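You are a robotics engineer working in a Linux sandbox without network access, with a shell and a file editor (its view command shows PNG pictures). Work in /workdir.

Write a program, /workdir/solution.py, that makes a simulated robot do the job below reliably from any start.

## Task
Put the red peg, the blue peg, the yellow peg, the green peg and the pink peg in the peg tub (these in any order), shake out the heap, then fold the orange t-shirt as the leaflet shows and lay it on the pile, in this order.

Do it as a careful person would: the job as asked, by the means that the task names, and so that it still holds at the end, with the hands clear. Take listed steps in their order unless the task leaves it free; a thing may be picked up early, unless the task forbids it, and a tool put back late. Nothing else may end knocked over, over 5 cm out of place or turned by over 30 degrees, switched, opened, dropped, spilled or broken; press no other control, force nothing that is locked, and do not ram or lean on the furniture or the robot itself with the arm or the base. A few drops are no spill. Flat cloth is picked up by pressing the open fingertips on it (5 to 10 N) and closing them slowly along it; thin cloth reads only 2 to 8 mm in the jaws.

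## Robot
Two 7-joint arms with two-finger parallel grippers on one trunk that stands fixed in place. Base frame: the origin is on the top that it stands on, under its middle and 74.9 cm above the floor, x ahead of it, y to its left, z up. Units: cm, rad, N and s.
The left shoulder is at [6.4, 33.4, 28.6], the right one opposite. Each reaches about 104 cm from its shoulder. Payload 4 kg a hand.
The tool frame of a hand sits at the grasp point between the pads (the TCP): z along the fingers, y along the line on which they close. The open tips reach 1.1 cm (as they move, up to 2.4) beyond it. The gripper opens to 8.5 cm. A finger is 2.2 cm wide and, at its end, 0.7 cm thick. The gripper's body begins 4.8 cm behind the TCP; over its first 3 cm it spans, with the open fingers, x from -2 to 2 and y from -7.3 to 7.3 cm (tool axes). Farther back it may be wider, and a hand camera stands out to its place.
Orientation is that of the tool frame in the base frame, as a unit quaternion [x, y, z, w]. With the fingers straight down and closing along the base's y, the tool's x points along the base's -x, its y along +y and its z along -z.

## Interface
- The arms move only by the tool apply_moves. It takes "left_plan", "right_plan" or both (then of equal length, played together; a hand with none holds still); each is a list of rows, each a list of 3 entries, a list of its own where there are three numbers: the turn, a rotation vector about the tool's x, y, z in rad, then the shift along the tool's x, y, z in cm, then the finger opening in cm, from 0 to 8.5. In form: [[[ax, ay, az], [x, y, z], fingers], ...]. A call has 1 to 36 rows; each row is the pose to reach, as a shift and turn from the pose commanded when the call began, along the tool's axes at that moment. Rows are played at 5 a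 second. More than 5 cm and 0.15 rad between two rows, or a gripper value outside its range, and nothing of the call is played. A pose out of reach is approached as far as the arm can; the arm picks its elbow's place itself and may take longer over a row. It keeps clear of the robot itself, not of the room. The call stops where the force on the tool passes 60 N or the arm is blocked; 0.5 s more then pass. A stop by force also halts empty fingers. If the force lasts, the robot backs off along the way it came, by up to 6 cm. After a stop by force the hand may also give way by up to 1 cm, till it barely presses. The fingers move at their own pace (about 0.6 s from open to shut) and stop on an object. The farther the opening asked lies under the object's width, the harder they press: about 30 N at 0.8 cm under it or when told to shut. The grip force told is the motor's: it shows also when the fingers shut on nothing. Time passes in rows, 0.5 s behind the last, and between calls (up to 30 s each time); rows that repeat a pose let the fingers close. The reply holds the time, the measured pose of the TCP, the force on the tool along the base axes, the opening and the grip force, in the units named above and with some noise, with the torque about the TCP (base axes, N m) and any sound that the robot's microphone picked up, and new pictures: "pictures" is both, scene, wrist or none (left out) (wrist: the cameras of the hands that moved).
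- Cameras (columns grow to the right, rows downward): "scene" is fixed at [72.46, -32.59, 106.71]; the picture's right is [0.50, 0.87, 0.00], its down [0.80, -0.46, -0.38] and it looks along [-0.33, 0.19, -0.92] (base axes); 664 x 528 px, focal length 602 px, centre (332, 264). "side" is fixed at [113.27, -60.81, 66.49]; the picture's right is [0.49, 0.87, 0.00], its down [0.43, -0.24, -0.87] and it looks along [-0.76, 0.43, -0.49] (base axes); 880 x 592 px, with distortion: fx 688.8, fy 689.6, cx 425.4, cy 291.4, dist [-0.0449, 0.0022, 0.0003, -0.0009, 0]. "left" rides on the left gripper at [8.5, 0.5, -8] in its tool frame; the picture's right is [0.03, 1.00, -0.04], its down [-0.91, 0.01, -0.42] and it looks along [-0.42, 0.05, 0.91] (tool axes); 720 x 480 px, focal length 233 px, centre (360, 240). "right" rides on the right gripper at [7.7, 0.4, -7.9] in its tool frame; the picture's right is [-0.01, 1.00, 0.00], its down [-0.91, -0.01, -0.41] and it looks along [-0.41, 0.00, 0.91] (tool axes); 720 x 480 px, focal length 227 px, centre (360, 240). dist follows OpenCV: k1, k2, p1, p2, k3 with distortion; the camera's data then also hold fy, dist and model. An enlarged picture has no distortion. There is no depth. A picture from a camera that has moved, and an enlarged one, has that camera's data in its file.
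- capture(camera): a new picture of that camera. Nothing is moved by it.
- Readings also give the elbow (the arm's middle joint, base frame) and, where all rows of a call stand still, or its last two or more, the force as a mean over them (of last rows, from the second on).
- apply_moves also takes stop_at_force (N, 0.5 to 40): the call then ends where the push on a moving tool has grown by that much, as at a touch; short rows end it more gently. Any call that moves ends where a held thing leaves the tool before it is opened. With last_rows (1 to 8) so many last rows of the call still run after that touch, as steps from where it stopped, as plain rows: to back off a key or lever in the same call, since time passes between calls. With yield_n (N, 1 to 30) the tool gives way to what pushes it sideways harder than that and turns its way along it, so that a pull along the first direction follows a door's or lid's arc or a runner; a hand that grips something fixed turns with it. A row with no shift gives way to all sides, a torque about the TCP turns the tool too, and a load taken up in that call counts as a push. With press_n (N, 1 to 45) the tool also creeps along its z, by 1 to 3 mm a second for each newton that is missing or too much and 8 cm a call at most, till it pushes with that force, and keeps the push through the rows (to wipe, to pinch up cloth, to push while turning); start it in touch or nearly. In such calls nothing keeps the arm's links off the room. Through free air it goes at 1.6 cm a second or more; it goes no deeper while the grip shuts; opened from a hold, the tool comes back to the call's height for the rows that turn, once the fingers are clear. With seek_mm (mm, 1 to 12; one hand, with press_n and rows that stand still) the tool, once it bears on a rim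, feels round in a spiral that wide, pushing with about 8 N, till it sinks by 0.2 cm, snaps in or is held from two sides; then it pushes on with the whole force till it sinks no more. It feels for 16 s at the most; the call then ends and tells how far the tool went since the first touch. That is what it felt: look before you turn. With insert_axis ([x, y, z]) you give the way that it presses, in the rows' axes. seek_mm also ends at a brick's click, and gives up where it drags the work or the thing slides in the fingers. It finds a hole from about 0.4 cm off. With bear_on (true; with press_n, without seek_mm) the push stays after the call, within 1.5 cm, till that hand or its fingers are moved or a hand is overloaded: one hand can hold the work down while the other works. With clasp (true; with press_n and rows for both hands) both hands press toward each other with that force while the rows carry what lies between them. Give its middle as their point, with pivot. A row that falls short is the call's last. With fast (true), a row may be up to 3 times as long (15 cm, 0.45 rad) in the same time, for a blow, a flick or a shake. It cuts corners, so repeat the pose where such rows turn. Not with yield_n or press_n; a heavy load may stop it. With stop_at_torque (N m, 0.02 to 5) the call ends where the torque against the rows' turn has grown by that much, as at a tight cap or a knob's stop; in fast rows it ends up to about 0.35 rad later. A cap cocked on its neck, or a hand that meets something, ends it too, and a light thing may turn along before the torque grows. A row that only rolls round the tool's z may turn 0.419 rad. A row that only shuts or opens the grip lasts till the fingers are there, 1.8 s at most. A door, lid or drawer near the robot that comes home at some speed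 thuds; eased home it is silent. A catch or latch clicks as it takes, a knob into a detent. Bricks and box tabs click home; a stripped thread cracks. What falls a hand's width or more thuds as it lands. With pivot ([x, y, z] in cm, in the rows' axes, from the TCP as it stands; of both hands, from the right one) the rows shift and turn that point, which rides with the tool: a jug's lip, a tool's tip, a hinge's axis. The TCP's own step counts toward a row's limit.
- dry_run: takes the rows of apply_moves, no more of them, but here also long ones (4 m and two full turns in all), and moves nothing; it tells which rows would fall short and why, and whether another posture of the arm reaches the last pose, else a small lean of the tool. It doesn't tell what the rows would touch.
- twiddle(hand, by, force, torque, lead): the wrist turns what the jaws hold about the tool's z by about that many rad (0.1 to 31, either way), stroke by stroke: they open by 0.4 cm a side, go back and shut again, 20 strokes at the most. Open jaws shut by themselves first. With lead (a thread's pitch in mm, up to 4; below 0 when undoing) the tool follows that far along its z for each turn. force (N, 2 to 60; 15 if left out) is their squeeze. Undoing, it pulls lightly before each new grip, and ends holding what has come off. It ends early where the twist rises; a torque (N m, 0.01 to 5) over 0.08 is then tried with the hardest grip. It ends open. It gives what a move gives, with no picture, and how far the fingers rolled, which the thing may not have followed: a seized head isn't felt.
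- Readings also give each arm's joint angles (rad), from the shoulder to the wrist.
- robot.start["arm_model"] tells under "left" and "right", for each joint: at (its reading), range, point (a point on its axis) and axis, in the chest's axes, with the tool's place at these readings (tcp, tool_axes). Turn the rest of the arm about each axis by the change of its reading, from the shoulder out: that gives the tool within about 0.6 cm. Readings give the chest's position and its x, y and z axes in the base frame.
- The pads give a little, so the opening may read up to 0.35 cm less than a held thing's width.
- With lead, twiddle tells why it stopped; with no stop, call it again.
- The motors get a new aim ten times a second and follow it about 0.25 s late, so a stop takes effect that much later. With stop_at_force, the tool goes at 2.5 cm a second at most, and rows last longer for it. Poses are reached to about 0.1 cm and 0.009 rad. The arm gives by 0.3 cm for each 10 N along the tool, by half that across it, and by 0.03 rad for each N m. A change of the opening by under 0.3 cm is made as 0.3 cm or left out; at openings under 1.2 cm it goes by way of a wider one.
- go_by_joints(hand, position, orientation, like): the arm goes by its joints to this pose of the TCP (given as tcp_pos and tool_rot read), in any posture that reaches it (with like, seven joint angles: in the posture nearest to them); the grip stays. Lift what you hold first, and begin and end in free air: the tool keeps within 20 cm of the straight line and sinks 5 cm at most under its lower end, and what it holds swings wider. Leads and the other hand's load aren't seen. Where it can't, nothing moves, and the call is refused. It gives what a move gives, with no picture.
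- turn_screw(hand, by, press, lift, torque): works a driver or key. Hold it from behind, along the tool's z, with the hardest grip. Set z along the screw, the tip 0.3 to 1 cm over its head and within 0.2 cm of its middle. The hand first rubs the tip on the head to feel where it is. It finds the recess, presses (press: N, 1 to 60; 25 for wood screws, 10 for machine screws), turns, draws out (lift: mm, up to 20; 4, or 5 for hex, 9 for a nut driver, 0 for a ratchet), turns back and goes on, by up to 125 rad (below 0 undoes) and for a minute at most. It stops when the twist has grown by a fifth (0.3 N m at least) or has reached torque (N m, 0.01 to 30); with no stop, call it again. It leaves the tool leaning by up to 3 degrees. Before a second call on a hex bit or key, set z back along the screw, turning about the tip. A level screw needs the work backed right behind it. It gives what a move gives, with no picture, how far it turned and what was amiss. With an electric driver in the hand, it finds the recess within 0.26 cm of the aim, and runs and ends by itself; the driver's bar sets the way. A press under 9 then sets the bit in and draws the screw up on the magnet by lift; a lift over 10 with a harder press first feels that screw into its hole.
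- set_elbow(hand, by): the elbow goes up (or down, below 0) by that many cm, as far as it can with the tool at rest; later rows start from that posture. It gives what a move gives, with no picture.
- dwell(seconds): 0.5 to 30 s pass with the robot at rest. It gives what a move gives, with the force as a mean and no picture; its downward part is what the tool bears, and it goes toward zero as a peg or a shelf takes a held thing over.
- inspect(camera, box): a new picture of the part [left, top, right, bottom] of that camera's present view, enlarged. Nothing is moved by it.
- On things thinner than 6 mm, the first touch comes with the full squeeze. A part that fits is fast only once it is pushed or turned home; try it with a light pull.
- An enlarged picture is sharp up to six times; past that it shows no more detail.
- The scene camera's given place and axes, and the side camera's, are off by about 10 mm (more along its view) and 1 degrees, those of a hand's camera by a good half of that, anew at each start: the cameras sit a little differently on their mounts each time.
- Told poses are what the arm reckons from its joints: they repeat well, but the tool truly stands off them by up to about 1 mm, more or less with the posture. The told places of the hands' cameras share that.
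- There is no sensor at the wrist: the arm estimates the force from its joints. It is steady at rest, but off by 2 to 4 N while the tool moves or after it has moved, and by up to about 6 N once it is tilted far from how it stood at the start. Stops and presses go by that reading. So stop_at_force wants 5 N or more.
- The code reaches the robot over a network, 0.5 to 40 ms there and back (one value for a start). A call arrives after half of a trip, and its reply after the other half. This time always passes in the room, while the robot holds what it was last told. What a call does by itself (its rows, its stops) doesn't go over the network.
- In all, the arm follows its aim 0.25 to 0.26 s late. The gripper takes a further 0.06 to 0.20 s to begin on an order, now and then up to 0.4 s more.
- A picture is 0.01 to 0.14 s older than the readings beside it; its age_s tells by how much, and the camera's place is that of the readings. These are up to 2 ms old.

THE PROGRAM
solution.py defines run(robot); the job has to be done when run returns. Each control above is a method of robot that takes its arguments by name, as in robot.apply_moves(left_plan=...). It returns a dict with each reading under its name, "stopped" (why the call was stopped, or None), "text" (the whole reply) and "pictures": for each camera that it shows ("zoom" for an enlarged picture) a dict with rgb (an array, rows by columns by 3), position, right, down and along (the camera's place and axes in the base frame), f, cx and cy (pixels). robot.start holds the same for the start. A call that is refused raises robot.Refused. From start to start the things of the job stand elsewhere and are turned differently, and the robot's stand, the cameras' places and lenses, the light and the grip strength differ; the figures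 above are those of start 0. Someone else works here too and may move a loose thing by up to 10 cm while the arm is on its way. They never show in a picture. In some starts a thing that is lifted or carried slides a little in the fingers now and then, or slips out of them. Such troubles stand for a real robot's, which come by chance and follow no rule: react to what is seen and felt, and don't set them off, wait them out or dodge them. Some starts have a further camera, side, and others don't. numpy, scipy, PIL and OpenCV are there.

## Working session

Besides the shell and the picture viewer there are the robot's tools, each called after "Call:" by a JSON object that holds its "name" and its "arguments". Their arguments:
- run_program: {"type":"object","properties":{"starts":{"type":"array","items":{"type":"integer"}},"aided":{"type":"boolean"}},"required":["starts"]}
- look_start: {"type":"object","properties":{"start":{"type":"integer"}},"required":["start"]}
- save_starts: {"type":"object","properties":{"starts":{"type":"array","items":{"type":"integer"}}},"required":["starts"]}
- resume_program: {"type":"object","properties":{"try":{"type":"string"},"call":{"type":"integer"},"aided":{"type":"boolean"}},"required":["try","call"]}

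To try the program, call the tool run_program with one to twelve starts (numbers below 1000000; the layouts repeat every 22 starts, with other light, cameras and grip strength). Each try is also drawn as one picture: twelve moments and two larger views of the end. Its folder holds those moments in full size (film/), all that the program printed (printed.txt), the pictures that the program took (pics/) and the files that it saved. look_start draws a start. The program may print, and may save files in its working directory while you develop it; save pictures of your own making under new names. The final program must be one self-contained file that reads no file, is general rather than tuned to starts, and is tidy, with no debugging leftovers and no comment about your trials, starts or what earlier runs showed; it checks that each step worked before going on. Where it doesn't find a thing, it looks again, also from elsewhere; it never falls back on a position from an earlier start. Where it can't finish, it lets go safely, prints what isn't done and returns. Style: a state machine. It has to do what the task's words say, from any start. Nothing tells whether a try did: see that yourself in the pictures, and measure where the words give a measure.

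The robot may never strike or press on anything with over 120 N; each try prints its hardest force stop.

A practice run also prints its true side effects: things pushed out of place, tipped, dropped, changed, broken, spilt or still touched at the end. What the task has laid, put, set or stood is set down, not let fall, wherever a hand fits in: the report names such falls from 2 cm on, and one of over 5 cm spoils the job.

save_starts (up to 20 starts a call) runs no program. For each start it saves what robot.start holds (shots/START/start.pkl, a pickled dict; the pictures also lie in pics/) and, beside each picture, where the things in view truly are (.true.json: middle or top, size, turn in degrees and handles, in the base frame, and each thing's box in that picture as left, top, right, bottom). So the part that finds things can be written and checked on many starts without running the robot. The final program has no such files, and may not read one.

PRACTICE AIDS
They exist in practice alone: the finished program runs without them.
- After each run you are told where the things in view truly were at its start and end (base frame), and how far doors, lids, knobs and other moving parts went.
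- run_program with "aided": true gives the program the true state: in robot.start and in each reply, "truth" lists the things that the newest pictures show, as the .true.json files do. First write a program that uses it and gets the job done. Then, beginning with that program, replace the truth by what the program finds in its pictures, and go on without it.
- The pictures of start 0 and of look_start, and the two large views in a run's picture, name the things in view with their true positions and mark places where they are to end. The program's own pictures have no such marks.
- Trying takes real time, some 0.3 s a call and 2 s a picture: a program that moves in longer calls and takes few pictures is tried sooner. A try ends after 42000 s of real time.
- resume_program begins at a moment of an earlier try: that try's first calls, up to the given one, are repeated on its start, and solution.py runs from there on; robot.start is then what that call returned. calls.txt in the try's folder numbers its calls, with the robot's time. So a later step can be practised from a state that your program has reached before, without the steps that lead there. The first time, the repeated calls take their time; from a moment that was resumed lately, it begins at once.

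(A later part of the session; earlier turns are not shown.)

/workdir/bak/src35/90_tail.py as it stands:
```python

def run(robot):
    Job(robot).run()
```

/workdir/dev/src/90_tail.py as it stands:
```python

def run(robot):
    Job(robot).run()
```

```bash
cd /workdir && ls dev/src && wc -l dev/src/* && cat build.sh && ls bak runs | tail -40
```

```text
00_head.py
10_arms.py
20_view.py
22_eyes.py
25_room.py
30_shirt.py
35_layout.py
40_cloth.py
50_job.py
60_spread.py
70_fold.py
90_tail.py
    94 dev/src/00_head.py
   468 dev/src/10_arms.py
   139 dev/src/20_view.py
    67 dev/src/22_eyes.py
   266 dev/src/25_room.py
   217 dev/src/30_shirt.py
    53 dev/src/35_layout.py
   279 dev/src/40_cloth.py
   254 dev/src/50_job.py
   203 dev/src/60_spread.py
   214 dev/src/70_fold.py
     3 dev/src/90_tail.py
  2257 total
#!/bin/sh
cd /workdir
if [ "$1" = final ]; then cat dev/src/*.py > solution.py; else cat dev/src/[0-8]*.py $EXTRA dev/src/90_tail.py dev/hooks.py $AFTER > solution.py; fi
python3 -c "import ast;ast.parse(open('/workdir/solution.py').read())"; wc -l solution.py
python3 tools/names.py
034_start61
034_start63
034_start64
034_start65
035_start61
035_start66
035_start67
035_start68
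035_start69
035_start70
035_start71
035_start72
035_start80
035_start85
035_start86
035_start87
036_start61
036_start73
036_start74
036_start75
036_start76
036_start77
036_start78
036_start79
036_start81
036_start82
036_start84
036_start89
037_start101
037_start102
037_start103
037_start105
037_start107
037_start108
037_start109
037_start111
037_start88
037_start96
037_start98
037_start99
```

```bash
cd /workdir && cat dev/src/70_fold.py
```

```text
    # ---- folding

    def fold_sides(self):
        """Fold each side over by its hem corner and by its sleeve's seam, so that the sleeve lies back on it."""
        cloth, shirt, frame = self.cloth, self.shirt, self.frame
        self.done("shake out the heap")
        self.visits["lay"] = self.visits["tuck"] = 0
        if not self.again("fold", 4):
            return self.give_up
        foot = np.mean([shirt.edge(frame.world((5, 0)), side * frame.left) for side in (1, -1)], 0)
        axis = unit(frame.world(shirt.collar(frame).mean(0)) - foot)
        self.frame = frame = Frame(foot - 5 * axis, float(angle_of(axis)))
        for k, side in enumerate((1, -1)):
            shirt, inward = self.see_shirt() if k else shirt, -side * frame.left
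            sleeve = min(17.0, side * frame.local(shirt.edge(frame.world((33, 0)), -inward))[1] - 1.3)
            seam = Spot(frame.world((33, side * sleeve)), inward, 3.0)
            hem = self.corner_spot(shirt.corners(frame, deg(135))[k], frame.ahead, inward)
            folds = []
            for spot, crease, stroke in ((cloth.level_spot(seam), 9.25, 1.0), (hem, 8.55, 3.2)):
                ahead, left = frame.local(spot.bite)
                folds.append(Fold(spot, frame.world((ahead, 2 * side * crease - left)), 1.5, stroke))
            together, singly = cloth.folders(folds), [cloth.folders([fold]) for fold in folds]
            for _, work in [together] if together[0] < singly[0][0] + singly[1][0] + 10 else singly:
                cloth.fold(work)
        return self.fold_hem

    def fold_hem(self):
        """Check the strip that the sides have left, and fold its hem up to the collar."""
        self.fallback = self.fold_hem
        shirt = self.see_shirt()
        frame, size = shirt.rectangle(self.frame.angle)
        if size[0] < FOLDED[0] + 4:
            return self.check_packet
        self.measures = dict(length=size[0], width=size[1], out=shirt.sticks_out(frame, size), off=self.frame.local(frame.origin)[1], **{f"w{v}": norm(shirt.edge(frame.world((v - 21, 0)), frame.left) - shirt.edge(frame.world((v - 21, 0)), -frame.left)) for v in (3, 20, 35)})  # DEV
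        if np.abs(self.frame.local(shirt.outline)[:, 1]).max() > FOLDED[1] / 2 + 1.6 and self.again("tuck", 3):
            return self.tuck
        if not (self.good_enough(abs(size[1] - FOLDED[1]) - 2.2, NECK[0] - 2.5 - size[0], shirt.sticks_out(frame, size) - 2.5)
                and self.again("fold the hem", 7)):
            return self.shake_out
        crease, folds = size[0] / 2 - FOLDED[0] - 0.8, []
        for side in (1, -1):
            spot = self.cloth.level_spot(Spot(shirt.rear_corner(frame, side) + 0.9 * frame.ahead, frame.ahead, 3.8, deg(30), 0.1))
            ahead, left = frame.local(spot.bite)
            folds.append(Fold(spot, frame.world((2 * crease - ahead, left)), 2.2, 4.5))
        self.cloth.fold(self.cloth.folders(folds)[1])
        self.frame = frame
        self.laid = frame.world([(-4, 13), (25, 13), (25, -13), (-4, -13)])
        return self.check_packet

    def tuck(self):
        """Fold in what still stands out at a side of the strip."""
        frame, outline = self.frame, self.frame.local(self.shirt.outline)
        ahead, left = outline[np.argmax(np.abs(outline[:, 1]))]
        side = np.sign(left)
        spot = self.cloth.level_spot(Spot(frame.world((ahead, left - 0.8 * side)), -side * frame.left, 3.0))
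        target = frame.world((ahead, side * np.clip(17.0 - abs(left), 1.0, 5.5)))
        self.cloth.fold(self.cloth.folders([Fold(spot, target, 2.2, 2.5)])[1])
        return self.fold_hem

    def good_enough(self, *excesses):
        """Whether no measure is over its limit; the last attempt at folding is judged less strictly."""
        return max(excesses) < (0.0 if self.visits["fold"] < 3 else 1.5)

    def check_packet(self):
        """Check the folded shirt, wherever it lies."""
        self.fallback = self.check_packet
        shirt = self.see_shirt(0.8)
        if self.on_pile().mean() > 0.1:
            return self.check_pile
        self.cover, self.pile.top = None, PILE_TOP
        self.frame, size = shirt.rectangle(self.frame.angle)
        self.measures = dict(length=size[0], width=size[1], out=shirt.sticks_out(self.frame, size), fill=shirt.area / size.prod())  # DEV
        neat = self.good_enough(*np.abs(size - FOLDED) - 2.2, shirt.sticks_out(self.frame, size) - 1.6)
        if neat and not shirt.face_up:
            return self.fetch_pile if self.again("fetch the pile", 7) else self.give_up
        self.after_pile = self.shake_out
        return self.return_pile

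    # ---- the pile

    def on_pile(self):
        """Which of the shirt's points lie over the pile."""
        return (np.abs(self.room.pile.local(self.shirt.points)) < np.divide(PILE, 2)).all(1)

    def see_pile(self):
        """Find the pile, by the t-shirt if that covers it."""
        def under_shirt(view, room, near):
            shirt = Shirt(view, room, Grid(near, (60, 60), 0.25), PILE_TOP + 1.2)
            return shirt.found and Frame(Frame(shirt.centre, near.angle).world(-self.cover), near.angle)

        self.see_tray(self.pile, find_pile if self.cover is None else under_shirt)
        return self.room.pile

    def closed_end(self, side):
        """The spots at which the hands take the folded shirt."""
        return {hand: Spot(self.shirt.rear_corner(self.frame, SIDE[hand] * side) + self.frame.ahead, self.frame.ahead,
                           5.5, deg(15), 0.1, deg(12), 0.62) for hand in HANDS}

    def carry(self, spots, pile):
        """The ways of the hands that lift the folded shirt by its closed end and lay it on a pile, turned over."""
        left, right = (spots[hand].bite for hand in HANDS)
        middle, angle, span, ahead = (left + right) / 2, float(angle_of(left - right)), norm(left - right), self.frame.ahead
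        side, table = -np.sign(across(ahead) @ (left - right)), self.room.table
        stops = [(xyz(middle + v * ahead, table + z), angle, span) for v, z in ((0, 0), (4.5, 8), (13, 19), (14, 30))]
        shorter, aside = FOLDED[0] - np.ptp(self.shirt.outline @ ahead), -self.frame.local(middle)[1]
        stops += [(xyz(pile.world((v + shorter / 2, aside)), table + PILE_TOP + z), pile.angle + side * math.pi / 2, span - 0.2)
                  for v, z in LAY_ON_PILE]
        (lifted, *_), (arrived, final, _) = stops[3:5]
        if lifted[0] + arrived[0] < 50:
            stops.insert(4, (np.r_[27.0, (lifted + arrived)[1:] / 2], np.mean(uncrossed(np.r_[angle, final])), span))
        ways = self.cloth.abreast(*stops)
        for left, right in zip(*ways.values()):
            for way in (left, right):
                way.jaws, way.slack, way.rigid = angle_of(left.at - right.at) + math.pi / 2, deg(15), 25.0
                way.cant, way.lean = deg(16 if way.at[2] < table + PILE_TOP + 2 else 48), np.zeros(2)
        return ways

    def carrying(self, pile):
        """The cost of laying the folded shirt on the pile in that frame, and the hands' side there."""
        choices = []
        with self.room.as_if(pile=pile):
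            for side in (1, -1):
                spots = self.closed_end(-side)
                _, worst, total = self.arms.plan({hand: [self.cloth.over_spot(spots[hand], 0.0), *path]
                                                  for hand, path in self.carry(spots, pile).items()}, from_here=False)
                choices.append((worst + 0.3 * total, side))
        return min(choices)

    def fetch_pile(self):
        """Slide the pile to where both hands can lay the shirt on it, if they can't where it stands."""
        pile = self.see_pile()
        stands = sorted(((cost + self.carrying(stand)[0] + 8 * sum(stand.near(tried) for tried in self.stands_tried), stand)
                         for cost, stand, _ in self.layout.pile_stands(7, walk(self.shirt.outline, 5.0)[0])),
                        key=lambda stand: stand[0])
        least, stand = np.inf, pile
        for cost, other in stands:
            if cost < least and not other.near(pile):
                cost += 1.5 * self.pile.plan(other)[0]
            if cost < least:
                least, stand = cost, other
        self.stands_tried.append(stand)
        if not stand.near(pile):
            self.pile.slide(stand)
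            if not self.see_pile().near(stand, 2.5, deg(8)):
                return self.check_packet
        return self.lay_on_pile

    def lay_on_pile(self):
        """Lift the folded shirt by its closed end and lay it down the other way, so that it is turned over."""
        cloth, pile = self.cloth, self.room.pile
        self.frame = self.see_shirt(0.8).rectangle(self.frame.angle)[0]
        spots = self.closed_end(-self.carrying(pile)[1])
        ways = self.carry(spots, pile)
        cloth.pinch(spots, ways, 15.0)
        self.laid = pile.corners((32, 28))
        carry, lay = ({hand: path[part] for hand, path in ways.items()} for part in np.s_[:-5, -5:])
        self.arms.go(carry, lay, pace=(3.0, 0.12), hold=2)
        cloth.check_held(HANDS)
        cloth.lay(lay, 4.5, GENTLE)
        self.stands_tried.clear()
        return self.check_pile

    def check_pile(self):
        """Check that the shirt lies neatly on the pile, with its edges on the pile's and its collar on top, in the middle."""
        pile, shirt = self.room.pile, self.see_shirt(PILE_TOP + 1.2)
        self.cover, self.pile.top = pile.local(shirt.centre), FULL_PILE_TOP - 1
        frame, size = shirt.rectangle(pile.angle)
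        off_edges = np.abs(pile.local(frame.corners(size)) - pile.local(pile.corners(PILE))).max()
        off_middle = np.abs(np.abs(shirt.collar(frame)[:, 1]) - 5.0).max()
        self.measures = dict(collar=off_middle, length=size[0], width=size[1], dv=pile.local(frame.origin)[0], du=pile.local(frame.origin)[1], turn=math.degrees(frame.angle - pile.angle), edges=off_edges, out=shirt.sticks_out(frame, size), fill=shirt.area / size.prod())  # DEV
        square = max(*np.abs(size - PILE), off_edges) < 2.4 and shirt.sticks_out(frame, size) < 1.5
        if square and shirt.face_up and off_middle < 2.2:
            self.done("fold the t-shirt", "lay it neatly on the pile")
        elif self.visits["fold"] < 3 and self.again("take back", 4):
            return self.take_back
        self.after_pile = self.return_board
        return self.return_pile

    def take_back(self):
        """Lift the shirt off the pile and put it down where it was folded, to begin anew."""
        arms, cloth, room = self.arms, self.cloth, self.room
        points = self.shirt.points[self.shirt.grid.depth(self.shirt.mask)[self.shirt.mask] > 3]
        spot = Spot(points[np.argmin(norm(points - room.pile.origin))], room.pile.ahead, 5.0, thickness=1.0)
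        spot = cloth.level_spot(spot, self.shirt.centre)
        ways = [Way(xyz(xy, room.table + z)) for xy, z in ((spot.at, 42), (self.frame.origin, 42), (self.frame.origin, 6))]
        hand = min(HANDS, key=lambda h: arms.cost({h: [cloth.over_spot(spot, 0.0), *ways]}))
        cloth.pinch({hand: spot}, {hand: ways}, 18.0)
        self.laid = self.frame.corners((36, 36))
        arms.go({hand: ways})
        cloth.check_held([hand])
        cloth.let_go([hand], 5.5)
        return self.check_packet

    def return_pile(self):
        self.fallback = self.return_pile
        return self.put_back(self.pile, self.see_pile, self.after_pile)

    def return_board(self):
        self.fallback = self.return_board
        return self.put_back(self.board, self.see_board, self.stop)

    def put_back(self, tray, see, then):
        """Slide a board back to where it stood, and see that it stands there."""
        step = f"put the {tray.board} back in its place"
        if tray.home and self.again(step, 5):
            see()
            if not tray.is_home():
                tray.slide_home()
                return self.fallback
        elif not tray.is_home():
            self.undone.append(step)
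        self.visits[step], self.fallback = 0, then
        return then
```

```bash
cd /workdir && cat dev/src/40_cloth.py; cat dev/hooks.py
```

```text
# ---------------------------------------------------------------- handling cloth

def uncrossed(angle):
    """The direction from the right hand to the left one, counted so that the arms don't cross on the way to another."""
    return math.pi / 2 + wrap(angle - math.pi / 2)


@dataclass
class Fold:
    """A spot of the cloth, where and how high it is to be let go, and how far the open fingers then stroke on."""
    spot: Spot
    target: np.ndarray
    height: float
    stroke: float


class Cloth:
    """Pinches, lifts, shakes and lays cloth."""

    def __init__(self, arms, room):
        self.arms, self.room = arms, room

    def holds(self, hand, least=0.0):
        return self.arms.grip[hand] == 0 and self.arms.opening(hand) > max(least, 0.08)

    def check_held(self, hands):
        if not all(map(self.holds, hands)):
            raise Trouble("the cloth left the fingers")

    def finger_levels(self, spot):
        """What each open finger would come down on at a spot; where it has no room, that counts as endlessly high."""
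        room = self.room
        corners = np.array([[spot.at + side * reach * spot.inward + edge * across(spot.inward) for edge in (-1.3, 1.3)
                             for reach in (spot.opening / 2, spot.opening / 2 + 1)] for side in (1, -1)])
        free = room.grid.at(room.top, corners) & (norm(corners[..., None, :] - POSTS).min(-1) > 6.0)
        for frame, size in ((room.tub, TUB), (room.leaflet, LEAFLET)):
            free &= (np.abs(frame.local(corners)) > np.add(size, 2) / 2).any(-1)
        return np.where(free, room.surface(corners), np.inf).max(1)

    def level_spot(self, spot, toward=None):
        """The spot, moved inward or toward a point as far as is needed for both fingers to stand on one level."""
        for shift in np.arange(0, 4.6, 0.5):
            moved = replace(spot, at=spot.at + shift * (spot.inward if toward is None else unit(toward - spot.at)))
            first, second = self.finger_levels(moved)
            if first == second < np.inf:
                any_way = (self.finger_levels(replace(moved, inward=across(spot.inward))) == first).all()
                return moved if any_way else replace(moved, slack=min(spot.slack, deg(15)))
        return spot

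    def over_spot(self, spot, height):
        level = np.nan_to_num(self.finger_levels(spot), posinf=self.room.surface(spot.at)).max()
        return Way(xyz(spot.at, level + spot.thickness + height), spot.opening, float(angle_of(spot.inward)), spot.slack,
                   scoop=spot.scoop * spot.inward)

    def pinch(self, spots, then, clearance=12.0):
        """Press the open fingertips on each spot and close them along the cloth."""
        arms = self.arms
        if any(np.isinf(self.finger_levels(spot)).any() for spot in spots.values()):
            raise Trouble("the fingers have no room there")
        presses = {hand: self.over_spot(spot, 0.15) for hand, spot in spots.items()}
        arms.travel({hand: self.over_spot(spot, 5.0) for hand, spot in spots.items()}, clearance,
                    {hand: [presses[hand]] + then[hand] for hand in spots})
        arms.go({hand: [way] for hand, way in presses.items()}, then, pace=(1.8, 0.1), hold=1)
        pressed = {hand: np.r_[spots[hand].at, max(way.at[2], arms.tip(hand)[2] - 0.3), arms.pose(hand)[3:]]
                   for hand, way in presses.items()}
        for attempt in range(3):
            shut = {}
            for hand, pose in pressed.items():
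                jaws = across(along(pose[3]))
                slide = 0.3 * pose[6] * (jaws @ spots[hand].inward) * jaws
                shut[hand] = [pose + [*slide, -0.3 - 0.25 * over(pose[4:6] @ along(pose[3])), 0, 0, 0, -pose[6]]]
            arms.play(shut)
            pressed = {hand: pose + [*(0.7 * spots[hand].inward), -0.25 * (arms.force(hand)[2] < 12), 0, 0, 0, 0.5]
                       for hand, pose in pressed.items() if not self.holds(hand, spots[hand].least * (attempt < 2))}
            if not pressed:
                return
            if attempt < 2:
                arms.play({hand: [pose + [0, 0, 2, 0, 0, 0, 0]] * 3 + [pose] * 2 for hand, pose in pressed.items()})
        raise Trouble("the fingers closed on nothing")

    def let_go(self, hands, opening=4.0, strokes=None):
        """Open the fingers, stroke on with them to turn the pinched edge over if `strokes` tells so, and lift them."""
        arms = self.arms
        arms.nudge({hand: 0.1 * UP for hand in hands}, grip=opening)
        ends = {hand: Way(arms.tip(hand) + xyz(strokes[hand] if strokes else (0, 0), 0.0), opening, arms.pose(hand)[3] + math.pi / 2,
                          tilt=deg(63), cant=deg(56), lean=arms.pose(hand)[4:6]) for hand in hands}
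        if strokes:
            arms.go({hand: [end] for hand, end in ends.items()}, pace=(1.6, 0.1))
        arms.go({hand: [replace(end, at=end.at + 7 * UP, slack=deg(15))] for hand, end in ends.items()})

    def swing(self, fold):
        """The ways of a pinched edge as it is folded over; the last one is the end of the stroke."""
        spot, target, room = fold.spot, fold.target, self.room
        start, level, landing = spot.bite, room.surface(spot.at), room.surface(target) + fold.height
        t = np.array([0.17, 0.35, 0.55, 0.78, 1.0])
        share = 0.3 * (1 - np.cos(math.pi * t)) + 0.4 * t
        arc = xyz(start + share[:, None] * (target - start),
                  level + share * (landing - level) + (0.36 * norm(target - start) + 0.5) * np.sin(math.pi * t))
        return [Way(point, 0.0, float(angle_of(spot.inward)), min(spot.slack + deg(15), deg(90)), deg(56), deg(48), rigid=2.0)
                for point in (*arc, xyz(target + self.free_stroke(target, spot.inward, fold.stroke), landing))]

    def free_stroke(self, start, direction, most):
        """As much of a stroke as keeps the fingers off the things on the table."""
        lengths = np.arange(0, most + 0.1, 0.5)
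        free = self.room.grid.at(self.room.clear, start[:2] + (lengths[:, None] + 2.0) * direction) > 2.0
        return lengths[np.logical_and.accumulate(free)].max(initial=0.0) * direction

    def folders(self, folds):
        """The cost of making these folds at once, and which hand is to make which."""
        choices = []
        for hands in itertools.permutations(HANDS, len(folds)):
            ways = {hand: [self.over_spot(fold.spot, 0.0), *self.swing(fold)[2::3]] for hand, fold in zip(hands, folds)}
            choices.append((self.arms.cost(ways), dict(zip(hands, folds))))
        return min(choices, key=lambda choice: choice[0])

    def fold(self, folds):
        ways = {hand: self.swing(fold) for hand, fold in folds.items()}
        self.pinch({hand: fold.spot for hand, fold in folds.items()}, ways)
        self.lay(ways, 3.5, (3.2, 0.13))

    def lay(self, ways, opening, pace=STEADY):
        """Carry the cloth through all ways but the last, let go of it and stroke on to the last."""
        self.arms.go({hand: path[:-1] for hand, path in ways.items()}, {hand: path[-1:] for hand, path in ways.items()}, pace=pace)
        self.check_held(ways)
        self.let_go(ways, opening, {hand: path[-1].at - path[-2].at for hand, path in ways.items()})

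    def line(self):
        """The middle of the two hands, the direction from the right to the left one, and their distance."""
        left, right = (self.arms.tip(hand) for hand in HANDS)
        return (left + right) / 2, float(angle_of(left - right)), float(norm(left - right))

    @staticmethod
    def abreast(start, *stops):
        """Both hands' ways through stops given like `line`, with the arms never crossing."""
        stops = [np.r_[middle, uncrossed(angle), span] for middle, angle, span in (start, *stops)]
        ways = {hand: [] for hand in HANDS}
        for a, b in zip(stops, stops[1:]):
            count = max(1, math.ceil(norm(b[:3] - a[:3]) / 22), math.ceil(abs(b[3] - a[3]) / deg(25)))
            for stop, hand in itertools.product(np.linspace(a, b, count + 1)[1:], HANDS):
                ways[hand].append(Way(stop[:3] + SIDE[hand] * xyz(along(stop[3]) * stop[4] / 2, 0.0), turn=(b[3] - a[3]) / count))
        return ways

    def stretch(self, widest):
        """Draw the hands apart till the cloth is taut."""
        middle, angle, span = self.line()
        if widest > span + 1:
            self.arms.go(self.abreast(self.line(), (middle, angle, widest)), pace=(1.2, 0.1), stop_at_force=6)
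        self.check_held(HANDS)
        return self.line()[2] - 1.2

    def shake(self, hands, direction, size, times):
        beat = size * np.array([[*direction, -1.0], [*direction, -1.0], [0, 0, 0], [0, 0, 0]])
        self.arms.nudge({hand: np.tile(beat, (times, 1)) for hand in hands}, pace=(14.0, 0.44))
        self.check_held(hands)


STAND_OFF = 2.8


@dataclass
class Tray:
    """A board with a load, which is slid over the table between the flat sides of the shut fingers."""
    arms: Arms
    board: str                  # the names of its frame and of its load's in the room
    load: str
    size: tuple
    load_size: tuple
    top: float
    home: Frame = None
    came_from: Frame = None

    @property
    def frame(self):
        return getattr(self.arms.room, self.board)

    def things(self, frame):
        """The frames of the board and of its load with the board in that frame, or nowhere if it is None."""
        load = getattr(self.arms.room, self.load)
        load = frame and Frame(frame.world(self.frame.local(load.origin)), load.angle + frame.angle - self.frame.angle)
        return {self.load: load, self.board: frame}

    def stands_at(self, frame):
        for name, thing in self.things(frame).items():
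            setattr(self.arms.room, name, thing)
        self.arms.room.update()

    def holds(self):
        """The pairs of points, in the board's frame, at which the left and the right hand could clasp it."""
        for axis, side, offset in itertools.product((0, 1), (1, -1), (-1, 0, 1)):
            out, beside = np.eye(2)[axis], np.eye(2)[1 - axis]
            reach = offset * min(self.size[1 - axis] / 2 - 3.5, 9.5)
            yield reach * beside + np.outer([side, -side], out) * (self.size[axis] / 2 + 1.0)

    def on_the_way(self, shift, turn, share):
        """Where the board is, and its angle, after a share of a slide, which bows away from the robot."""
        bow = np.minimum(np.abs(shift), (7.0, 0.0)) / 2 * math.sin(math.pi * share)
        return self.frame.origin + share * shift + bow, self.frame.angle + share * turn

    def stands(self, avoid=()):
        """Places round the board's, and the cost of sliding it to each without meeting certain points."""
        x, y, turn = (a.ravel() for a in np.mgrid[-42:43:3, -42:43:3, -90:91:15])
        start = Places(self.frame.origin, self.frame.angle)
        halfway, stands = (Places(*self.on_the_way(np.c_[x, y], np.radians(turn), share)) for share in (0.5, 1))
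        outline, room = Frame(np.zeros(2), 0.0).corners(np.add(self.size, 4)), self.arms.room
        cost = 0.4 * np.min([sum(pair_strain(p.at(left + out * (left - right)), p.at(right + out * (right - left)))
                                 for p in (start, stands) for out in (0, 0.45)) for left, right in self.holds()], 0)
        with room.as_if(**self.things(None)):
            cost += 2 * sum(places.crowding(room, outline, (4.0, 4.0)) for places in (stands, halfway))
        cost += 0.3 * over(2.5, np.min([room.grid.at(room.inland, stands.at(corner)) for corner in outline], 0))
        cost += 3 * over(8.0, room.grid.at(room.inland, stands.at(self.frame.local(getattr(room, self.load).origin))))
        cost += 10 * over(18.0, stands.origin[:, 0])
        cost += 100 * (np.minimum(stands.gap(self.size, avoid), halfway.gap(self.size, avoid)) < 2.5)
        return stands, np.where(np.hypot(x, y) + np.abs(turn) > 0, cost + 1.0 + 0.03 * np.hypot(x, y) + 0.025 * np.abs(turn), 0)

    def ways(self, hold, frames, gap=0.0, height=0.05):
        out, turns = unit(hold[0] - hold[1]), np.diff([frame.angle for frame in (frames[0], *frames)])
        return {hand: [Way(xyz(frame.world(point + SIDE[hand] * gap * out), self.arms.room.table + height), 0.0,
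                           frame.angle + angle_of(out) + math.pi / 2, deg(15), deg(6), deg(56), turn=turn, lean=np.zeros(2),
                           beside=(self.things(frame)[self.load], self.load_size, self.top), rigid=2.0 * (gap < STAND_OFF))
                       for frame, turn in zip(frames, turns)] for hand, point in zip(HANDS, hold)}

    def above(self, hold, frame):
        return {hand: replace(path[0], tilt=deg(42)) for hand, path in self.ways(hold, [frame], STAND_OFF, 10.5).items()}

    def plan(self, goal):
        """The cost of sliding the board to a goal, the best hold for it and the frames on the way."""
        start, costs = self.frame, []
        shift, turn = goal.origin - start.origin, wrap(goal.angle - start.angle)
        frames = [Frame(*self.on_the_way(shift, turn, share))
                  for share in np.linspace(0, 1, 2 + int(max(abs(turn) / deg(16), norm(shift) / 12)))]
        likely = sorted(self.holds(), key=lambda hold: sum(pair_strain(*xyz(f.world(hold), 0.0)) for f in (start, goal)))
        with self.arms.room.as_if(**self.things(None)):
            for hold in likely[:4]:
                first, slide, last = self.above(hold, start), self.ways(hold, frames, 1.5), self.above(hold, frames[-1])
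                costs.append(self.arms.plan({hand: [first[hand], *slide[hand], last[hand]] for hand in HANDS}, False)[1])
        return min(costs), likely[np.argmin(costs)], frames

    def slide(self, goal):
        arms = self.arms
        _, hold, frames = self.plan(goal)
        self.home, self.came_from = self.home or self.frame, self.frame
        beside, onward = self.ways(hold, frames[:1], STAND_OFF), self.ways(hold, frames, 0.5)
        with arms.room.as_if(**self.things(None)):
            arms.travel(self.above(hold, self.frame), 16.0, {hand: beside[hand] + onward[hand] for hand in HANDS})
            arms.go(beside, onward, pace=GENTLE)
            poses = arms.plan(onward)[0]
            arms.play({hand: path[:1] for hand, path in poses.items()}, (1.2, 0.1))
            arms.play({hand: path[:1] for hand, path in poses.items()}, hold=4, clasp=True, press_n=14)
            clasped = self.feel(hold, self.frame.angle)
            for hand, path in poses.items():
                path[:, :2] = [frame.world(frames[0].local(arms.tip(hand)[:2])) for frame in frames]
            try:
                if clasped:
                    arms.play(poses, (1.4, 0.06), hold=2, clasp=True, press_n=18)
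            finally:
                clasped = clasped and self.feel(hold, goal.angle)
            outward = xyz(unit(np.subtract(*self.frame.world(hold))), 0.05)
            arms.nudge({hand: 2.0 * SIDE[hand] * outward for hand in HANDS}, pace=GENTLE)
            beside = self.ways(hold, [self.frame], STAND_OFF, 0.6)
            arms.go({hand: [*beside[hand], way] for hand, way in self.above(hold, self.frame).items()})
        if not clasped:
            raise Trouble("the hands did not hold the board")

    def feel(self, hold, angle):
        """Note where the board stands between the hands, turned to about that angle; returns whether they are on it."""
        left, right = ((tcp + 2.0 * axes[:, 2])[:2] for tcp, axes in map(self.arms.tool, HANDS))
        angle += wrap(angle_of(left - right) - angle_of(hold[0] - hold[1]) - angle)
        self.stands_at(Frame(Frame((left + right) / 2, angle).world(-hold.mean(0)), angle))
        return abs(norm(left - right) - norm(hold[0] - hold[1])) < 1.8

    def slide_home(self):
        """Slide the board back to where it stood, or only turn it if it has more than one hold's turn to go."""
        turn = wrap(self.home.angle - self.frame.angle)
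        self.slide(self.home if abs(turn) < deg(100) else replace(self.frame, angle=self.frame.angle + turn / 2))

    def is_home(self):
        return not self.home or self.frame.near(self.home, 2.5, deg(8))




# ======== development hooks
import os, time, pickle, traceback, builtins
_lf = open("log.txt", "a"); _t0 = time.time(); _S = {"n": 0, "truth": {}, "t": 0, "pic": 0, "job": None}
def print(*a, **k):
    _lf.write(" ".join(str(x) for x in a) + "\n"); _lf.flush()
def _r(v, n=1): return np.round(np.asarray(v, float), n).tolist()
def _short(t):
    for a, b in (("the force on the tool changed by as much as was asked; the commanded pose now lies on the row's line, as far along as the tool got", "TOUCH"), (", approached as far as the arm can", ""), (" (1 is at the shoulder)", ""), ("; the commanded pose is now the measured one", ""), (" (the readings are from after the stop)", "")): t = t.replace(a, b)
    return t
_call = Arms.call
def _logged(self, control, **kw):
    _S["n"] += 1
    try: rep = _call(self, control, **kw)
    except Trouble as e:
        print("   REFUSED", control, e); raise
    _S["t"] = self.now["t"]
    if "truth" in rep:
        tr = rep["truth"]; tr = tr["things"] if isinstance(tr, dict) else tr
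        for x in tr: _S["truth"][x["name"]] = dict(x, call=_S["n"])
    rows = len(kw.get("left_plan") or kw.get("right_plan") or [])
    o = f"   c{_S['n']} [{time.time()-_t0:.0f}s] t={self.now['t']} {control[:7]}{rows or ''}"
    for h in HANDS:
        if h + "_plan" in kw or kw.get("hand") == h:
            p = self.pose(h)
            o += f" {h[0].upper()}{_r(p[:3])} h{math.degrees(p[3]):.0f} l{_r(np.degrees(p[4:6]),0)} o{self.opening(h)} F{_r(self.force(h),0)} sw{self.swivel(h):.0f}".replace(", ", ",").replace(".0,", ",").replace(".0]", "]")
    extra = [l for l in rep["text"].split("\n") if not l.startswith(("t:", "left_", "right_", "chest", "left joints", "right joints", "taken", "truth", "stops so far")) and "times; it has" not in l]
    if extra and control == "apply_moves": o += " !! " + _short(" / ".join(extra))[:200] + f" qL{self.now['left_joint angles']} qR{self.now['right_joint angles']}" * ("reach" in rep["text"])
    if control in ("capture", "inspect"):
        _S["pic"] += 1; pic = dict(next(iter(rep["pictures"].values())))
        pic["rgb"] = cv2.imencode(".jpg", np.asarray(pic["rgb"], np.uint8)[..., ::-1], [cv2.IMWRITE_JPEG_QUALITY, 97, cv2.IMWRITE_JPEG_SAMPLING_FACTOR, cv2.IMWRITE_JPEG_SAMPLING_FACTOR_444])[1]
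        pickle.dump(dict(pic=pic, hand=kw["camera"], truth=_S["truth"], state=_S.get("state"), zoom=control == "inspect", mem=_memory()), open(f"p{_S['n']:03d}.pkl", "wb"))
        sh = _S["truth"].get("orange t-shirt")
        if sh and control == "inspect": o += f" # open {sh['lies_open']} top {sh['top_z']} own {[_r(c[:2],0) for c in sh['own_corners']]} neck {_r(sh['neck'],0)}"
    print(o)
    return rep
Arms.call = _logged
def _plain(v): return ("F", v.origin, v.angle) if isinstance(v, Frame) else v
def _memory():
    j = _S["job"]
    if j is None: return None
    r = j.room
    return dict(room={k: _plain(getattr(r, k)) for k in ("table", "leaflet", "pile", "board", "tub", "heap")}, top=np.packbits(r.top), bare=np.packbits(r.bare),
                error=j.eyes.error, tint=j.eyes.tint, grip=dict(j.arms.grip),
                job={k: _plain(v) for k, v in vars(j).items() if k not in ("room", "arms", "eyes", "cloth", "views", "shirt", "peg", "pegs", "fallback", "layout", "pile", "board", "stands_tried") and not callable(v)})
def _wrap_state(name):
    f = getattr(Job, name)
    def g(self, *a, **k):
        _S["state"] = name; print(f"== {name} t={_S['t']} c{_S['n']}")
        out = f(self, *a, **k)
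        if name in ("survey", "touch_table", "study_pile"): print("   room", {k: (_r(v.origin), round(math.degrees(v.angle))) if isinstance(v, Frame) else v for k, v in vars(self.room).items() if k in ("table", "leaflet", "pile", "board", "tub", "heap")})
        if name == "make_room": print("   bench", {s: (round(c, 1), _r(f.origin), round(math.degrees(f.angle))) for s, (c, f) in self.layout.benches.items()})
        if name in ("see_pile",): t = _S["truth"].get("folded cream t-shirt", {}); print("   pile", _r(self.room.pile.origin), round(math.degrees(self.room.pile.angle), 1), "true", t.get("centre"), t.get("yaw"))
        return out
    g.__name__ = name; setattr(Job, name, g)
for _n, _f in list(vars(Job).items()):
    if callable(_f) and not isinstance(_f, staticmethod) and _n not in ("__init__", "run", "again", "look", "see_shirt", "carry", "closed_end", "carrying", "done", "good_enough", "on_pile", "corner_spot", "put_back", "in_tub", "see_tray") and not _n.startswith("_"): _wrap_state(_n)
Job.measures = property(None, lambda self, m: print(f"   M c{_S['n']}", _S.get("state"), " ".join(f"{k}={float(v):.3g}" if abs(float(v)) < 100 else f"{k}={v:.0f}" for k, v in m.items()), "at", _r(self.frame.origin, 0), round(math.degrees(self.frame.angle)) % 360, "open", _S["truth"].get("orange t-shirt", {}).get("lies_open")))
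_plan = Arms.plan
def _lplan(self, ways, from_here=True):
    t = time.process_time(); out = _plan(self, ways, from_here)
    if from_here and out[1] > 5: print(f"   plan worst {out[1]:.1f} {time.process_time()-t:.2f}s", {h: [_r(w.at, 0) for w in ws if w] for h, ws in ways.items()} if out[1] > 15 else "")
    return out
Arms.plan = _lplan
def run(robot):
    try:
        _S["job"] = job = Job(robot)
        job.run()
    except Exception:
        print(traceback.format_exc())
    print(f"END t={_S['t']} real={time.time()-_t0:.0f} cpu={time.process_time():.0f}")
```

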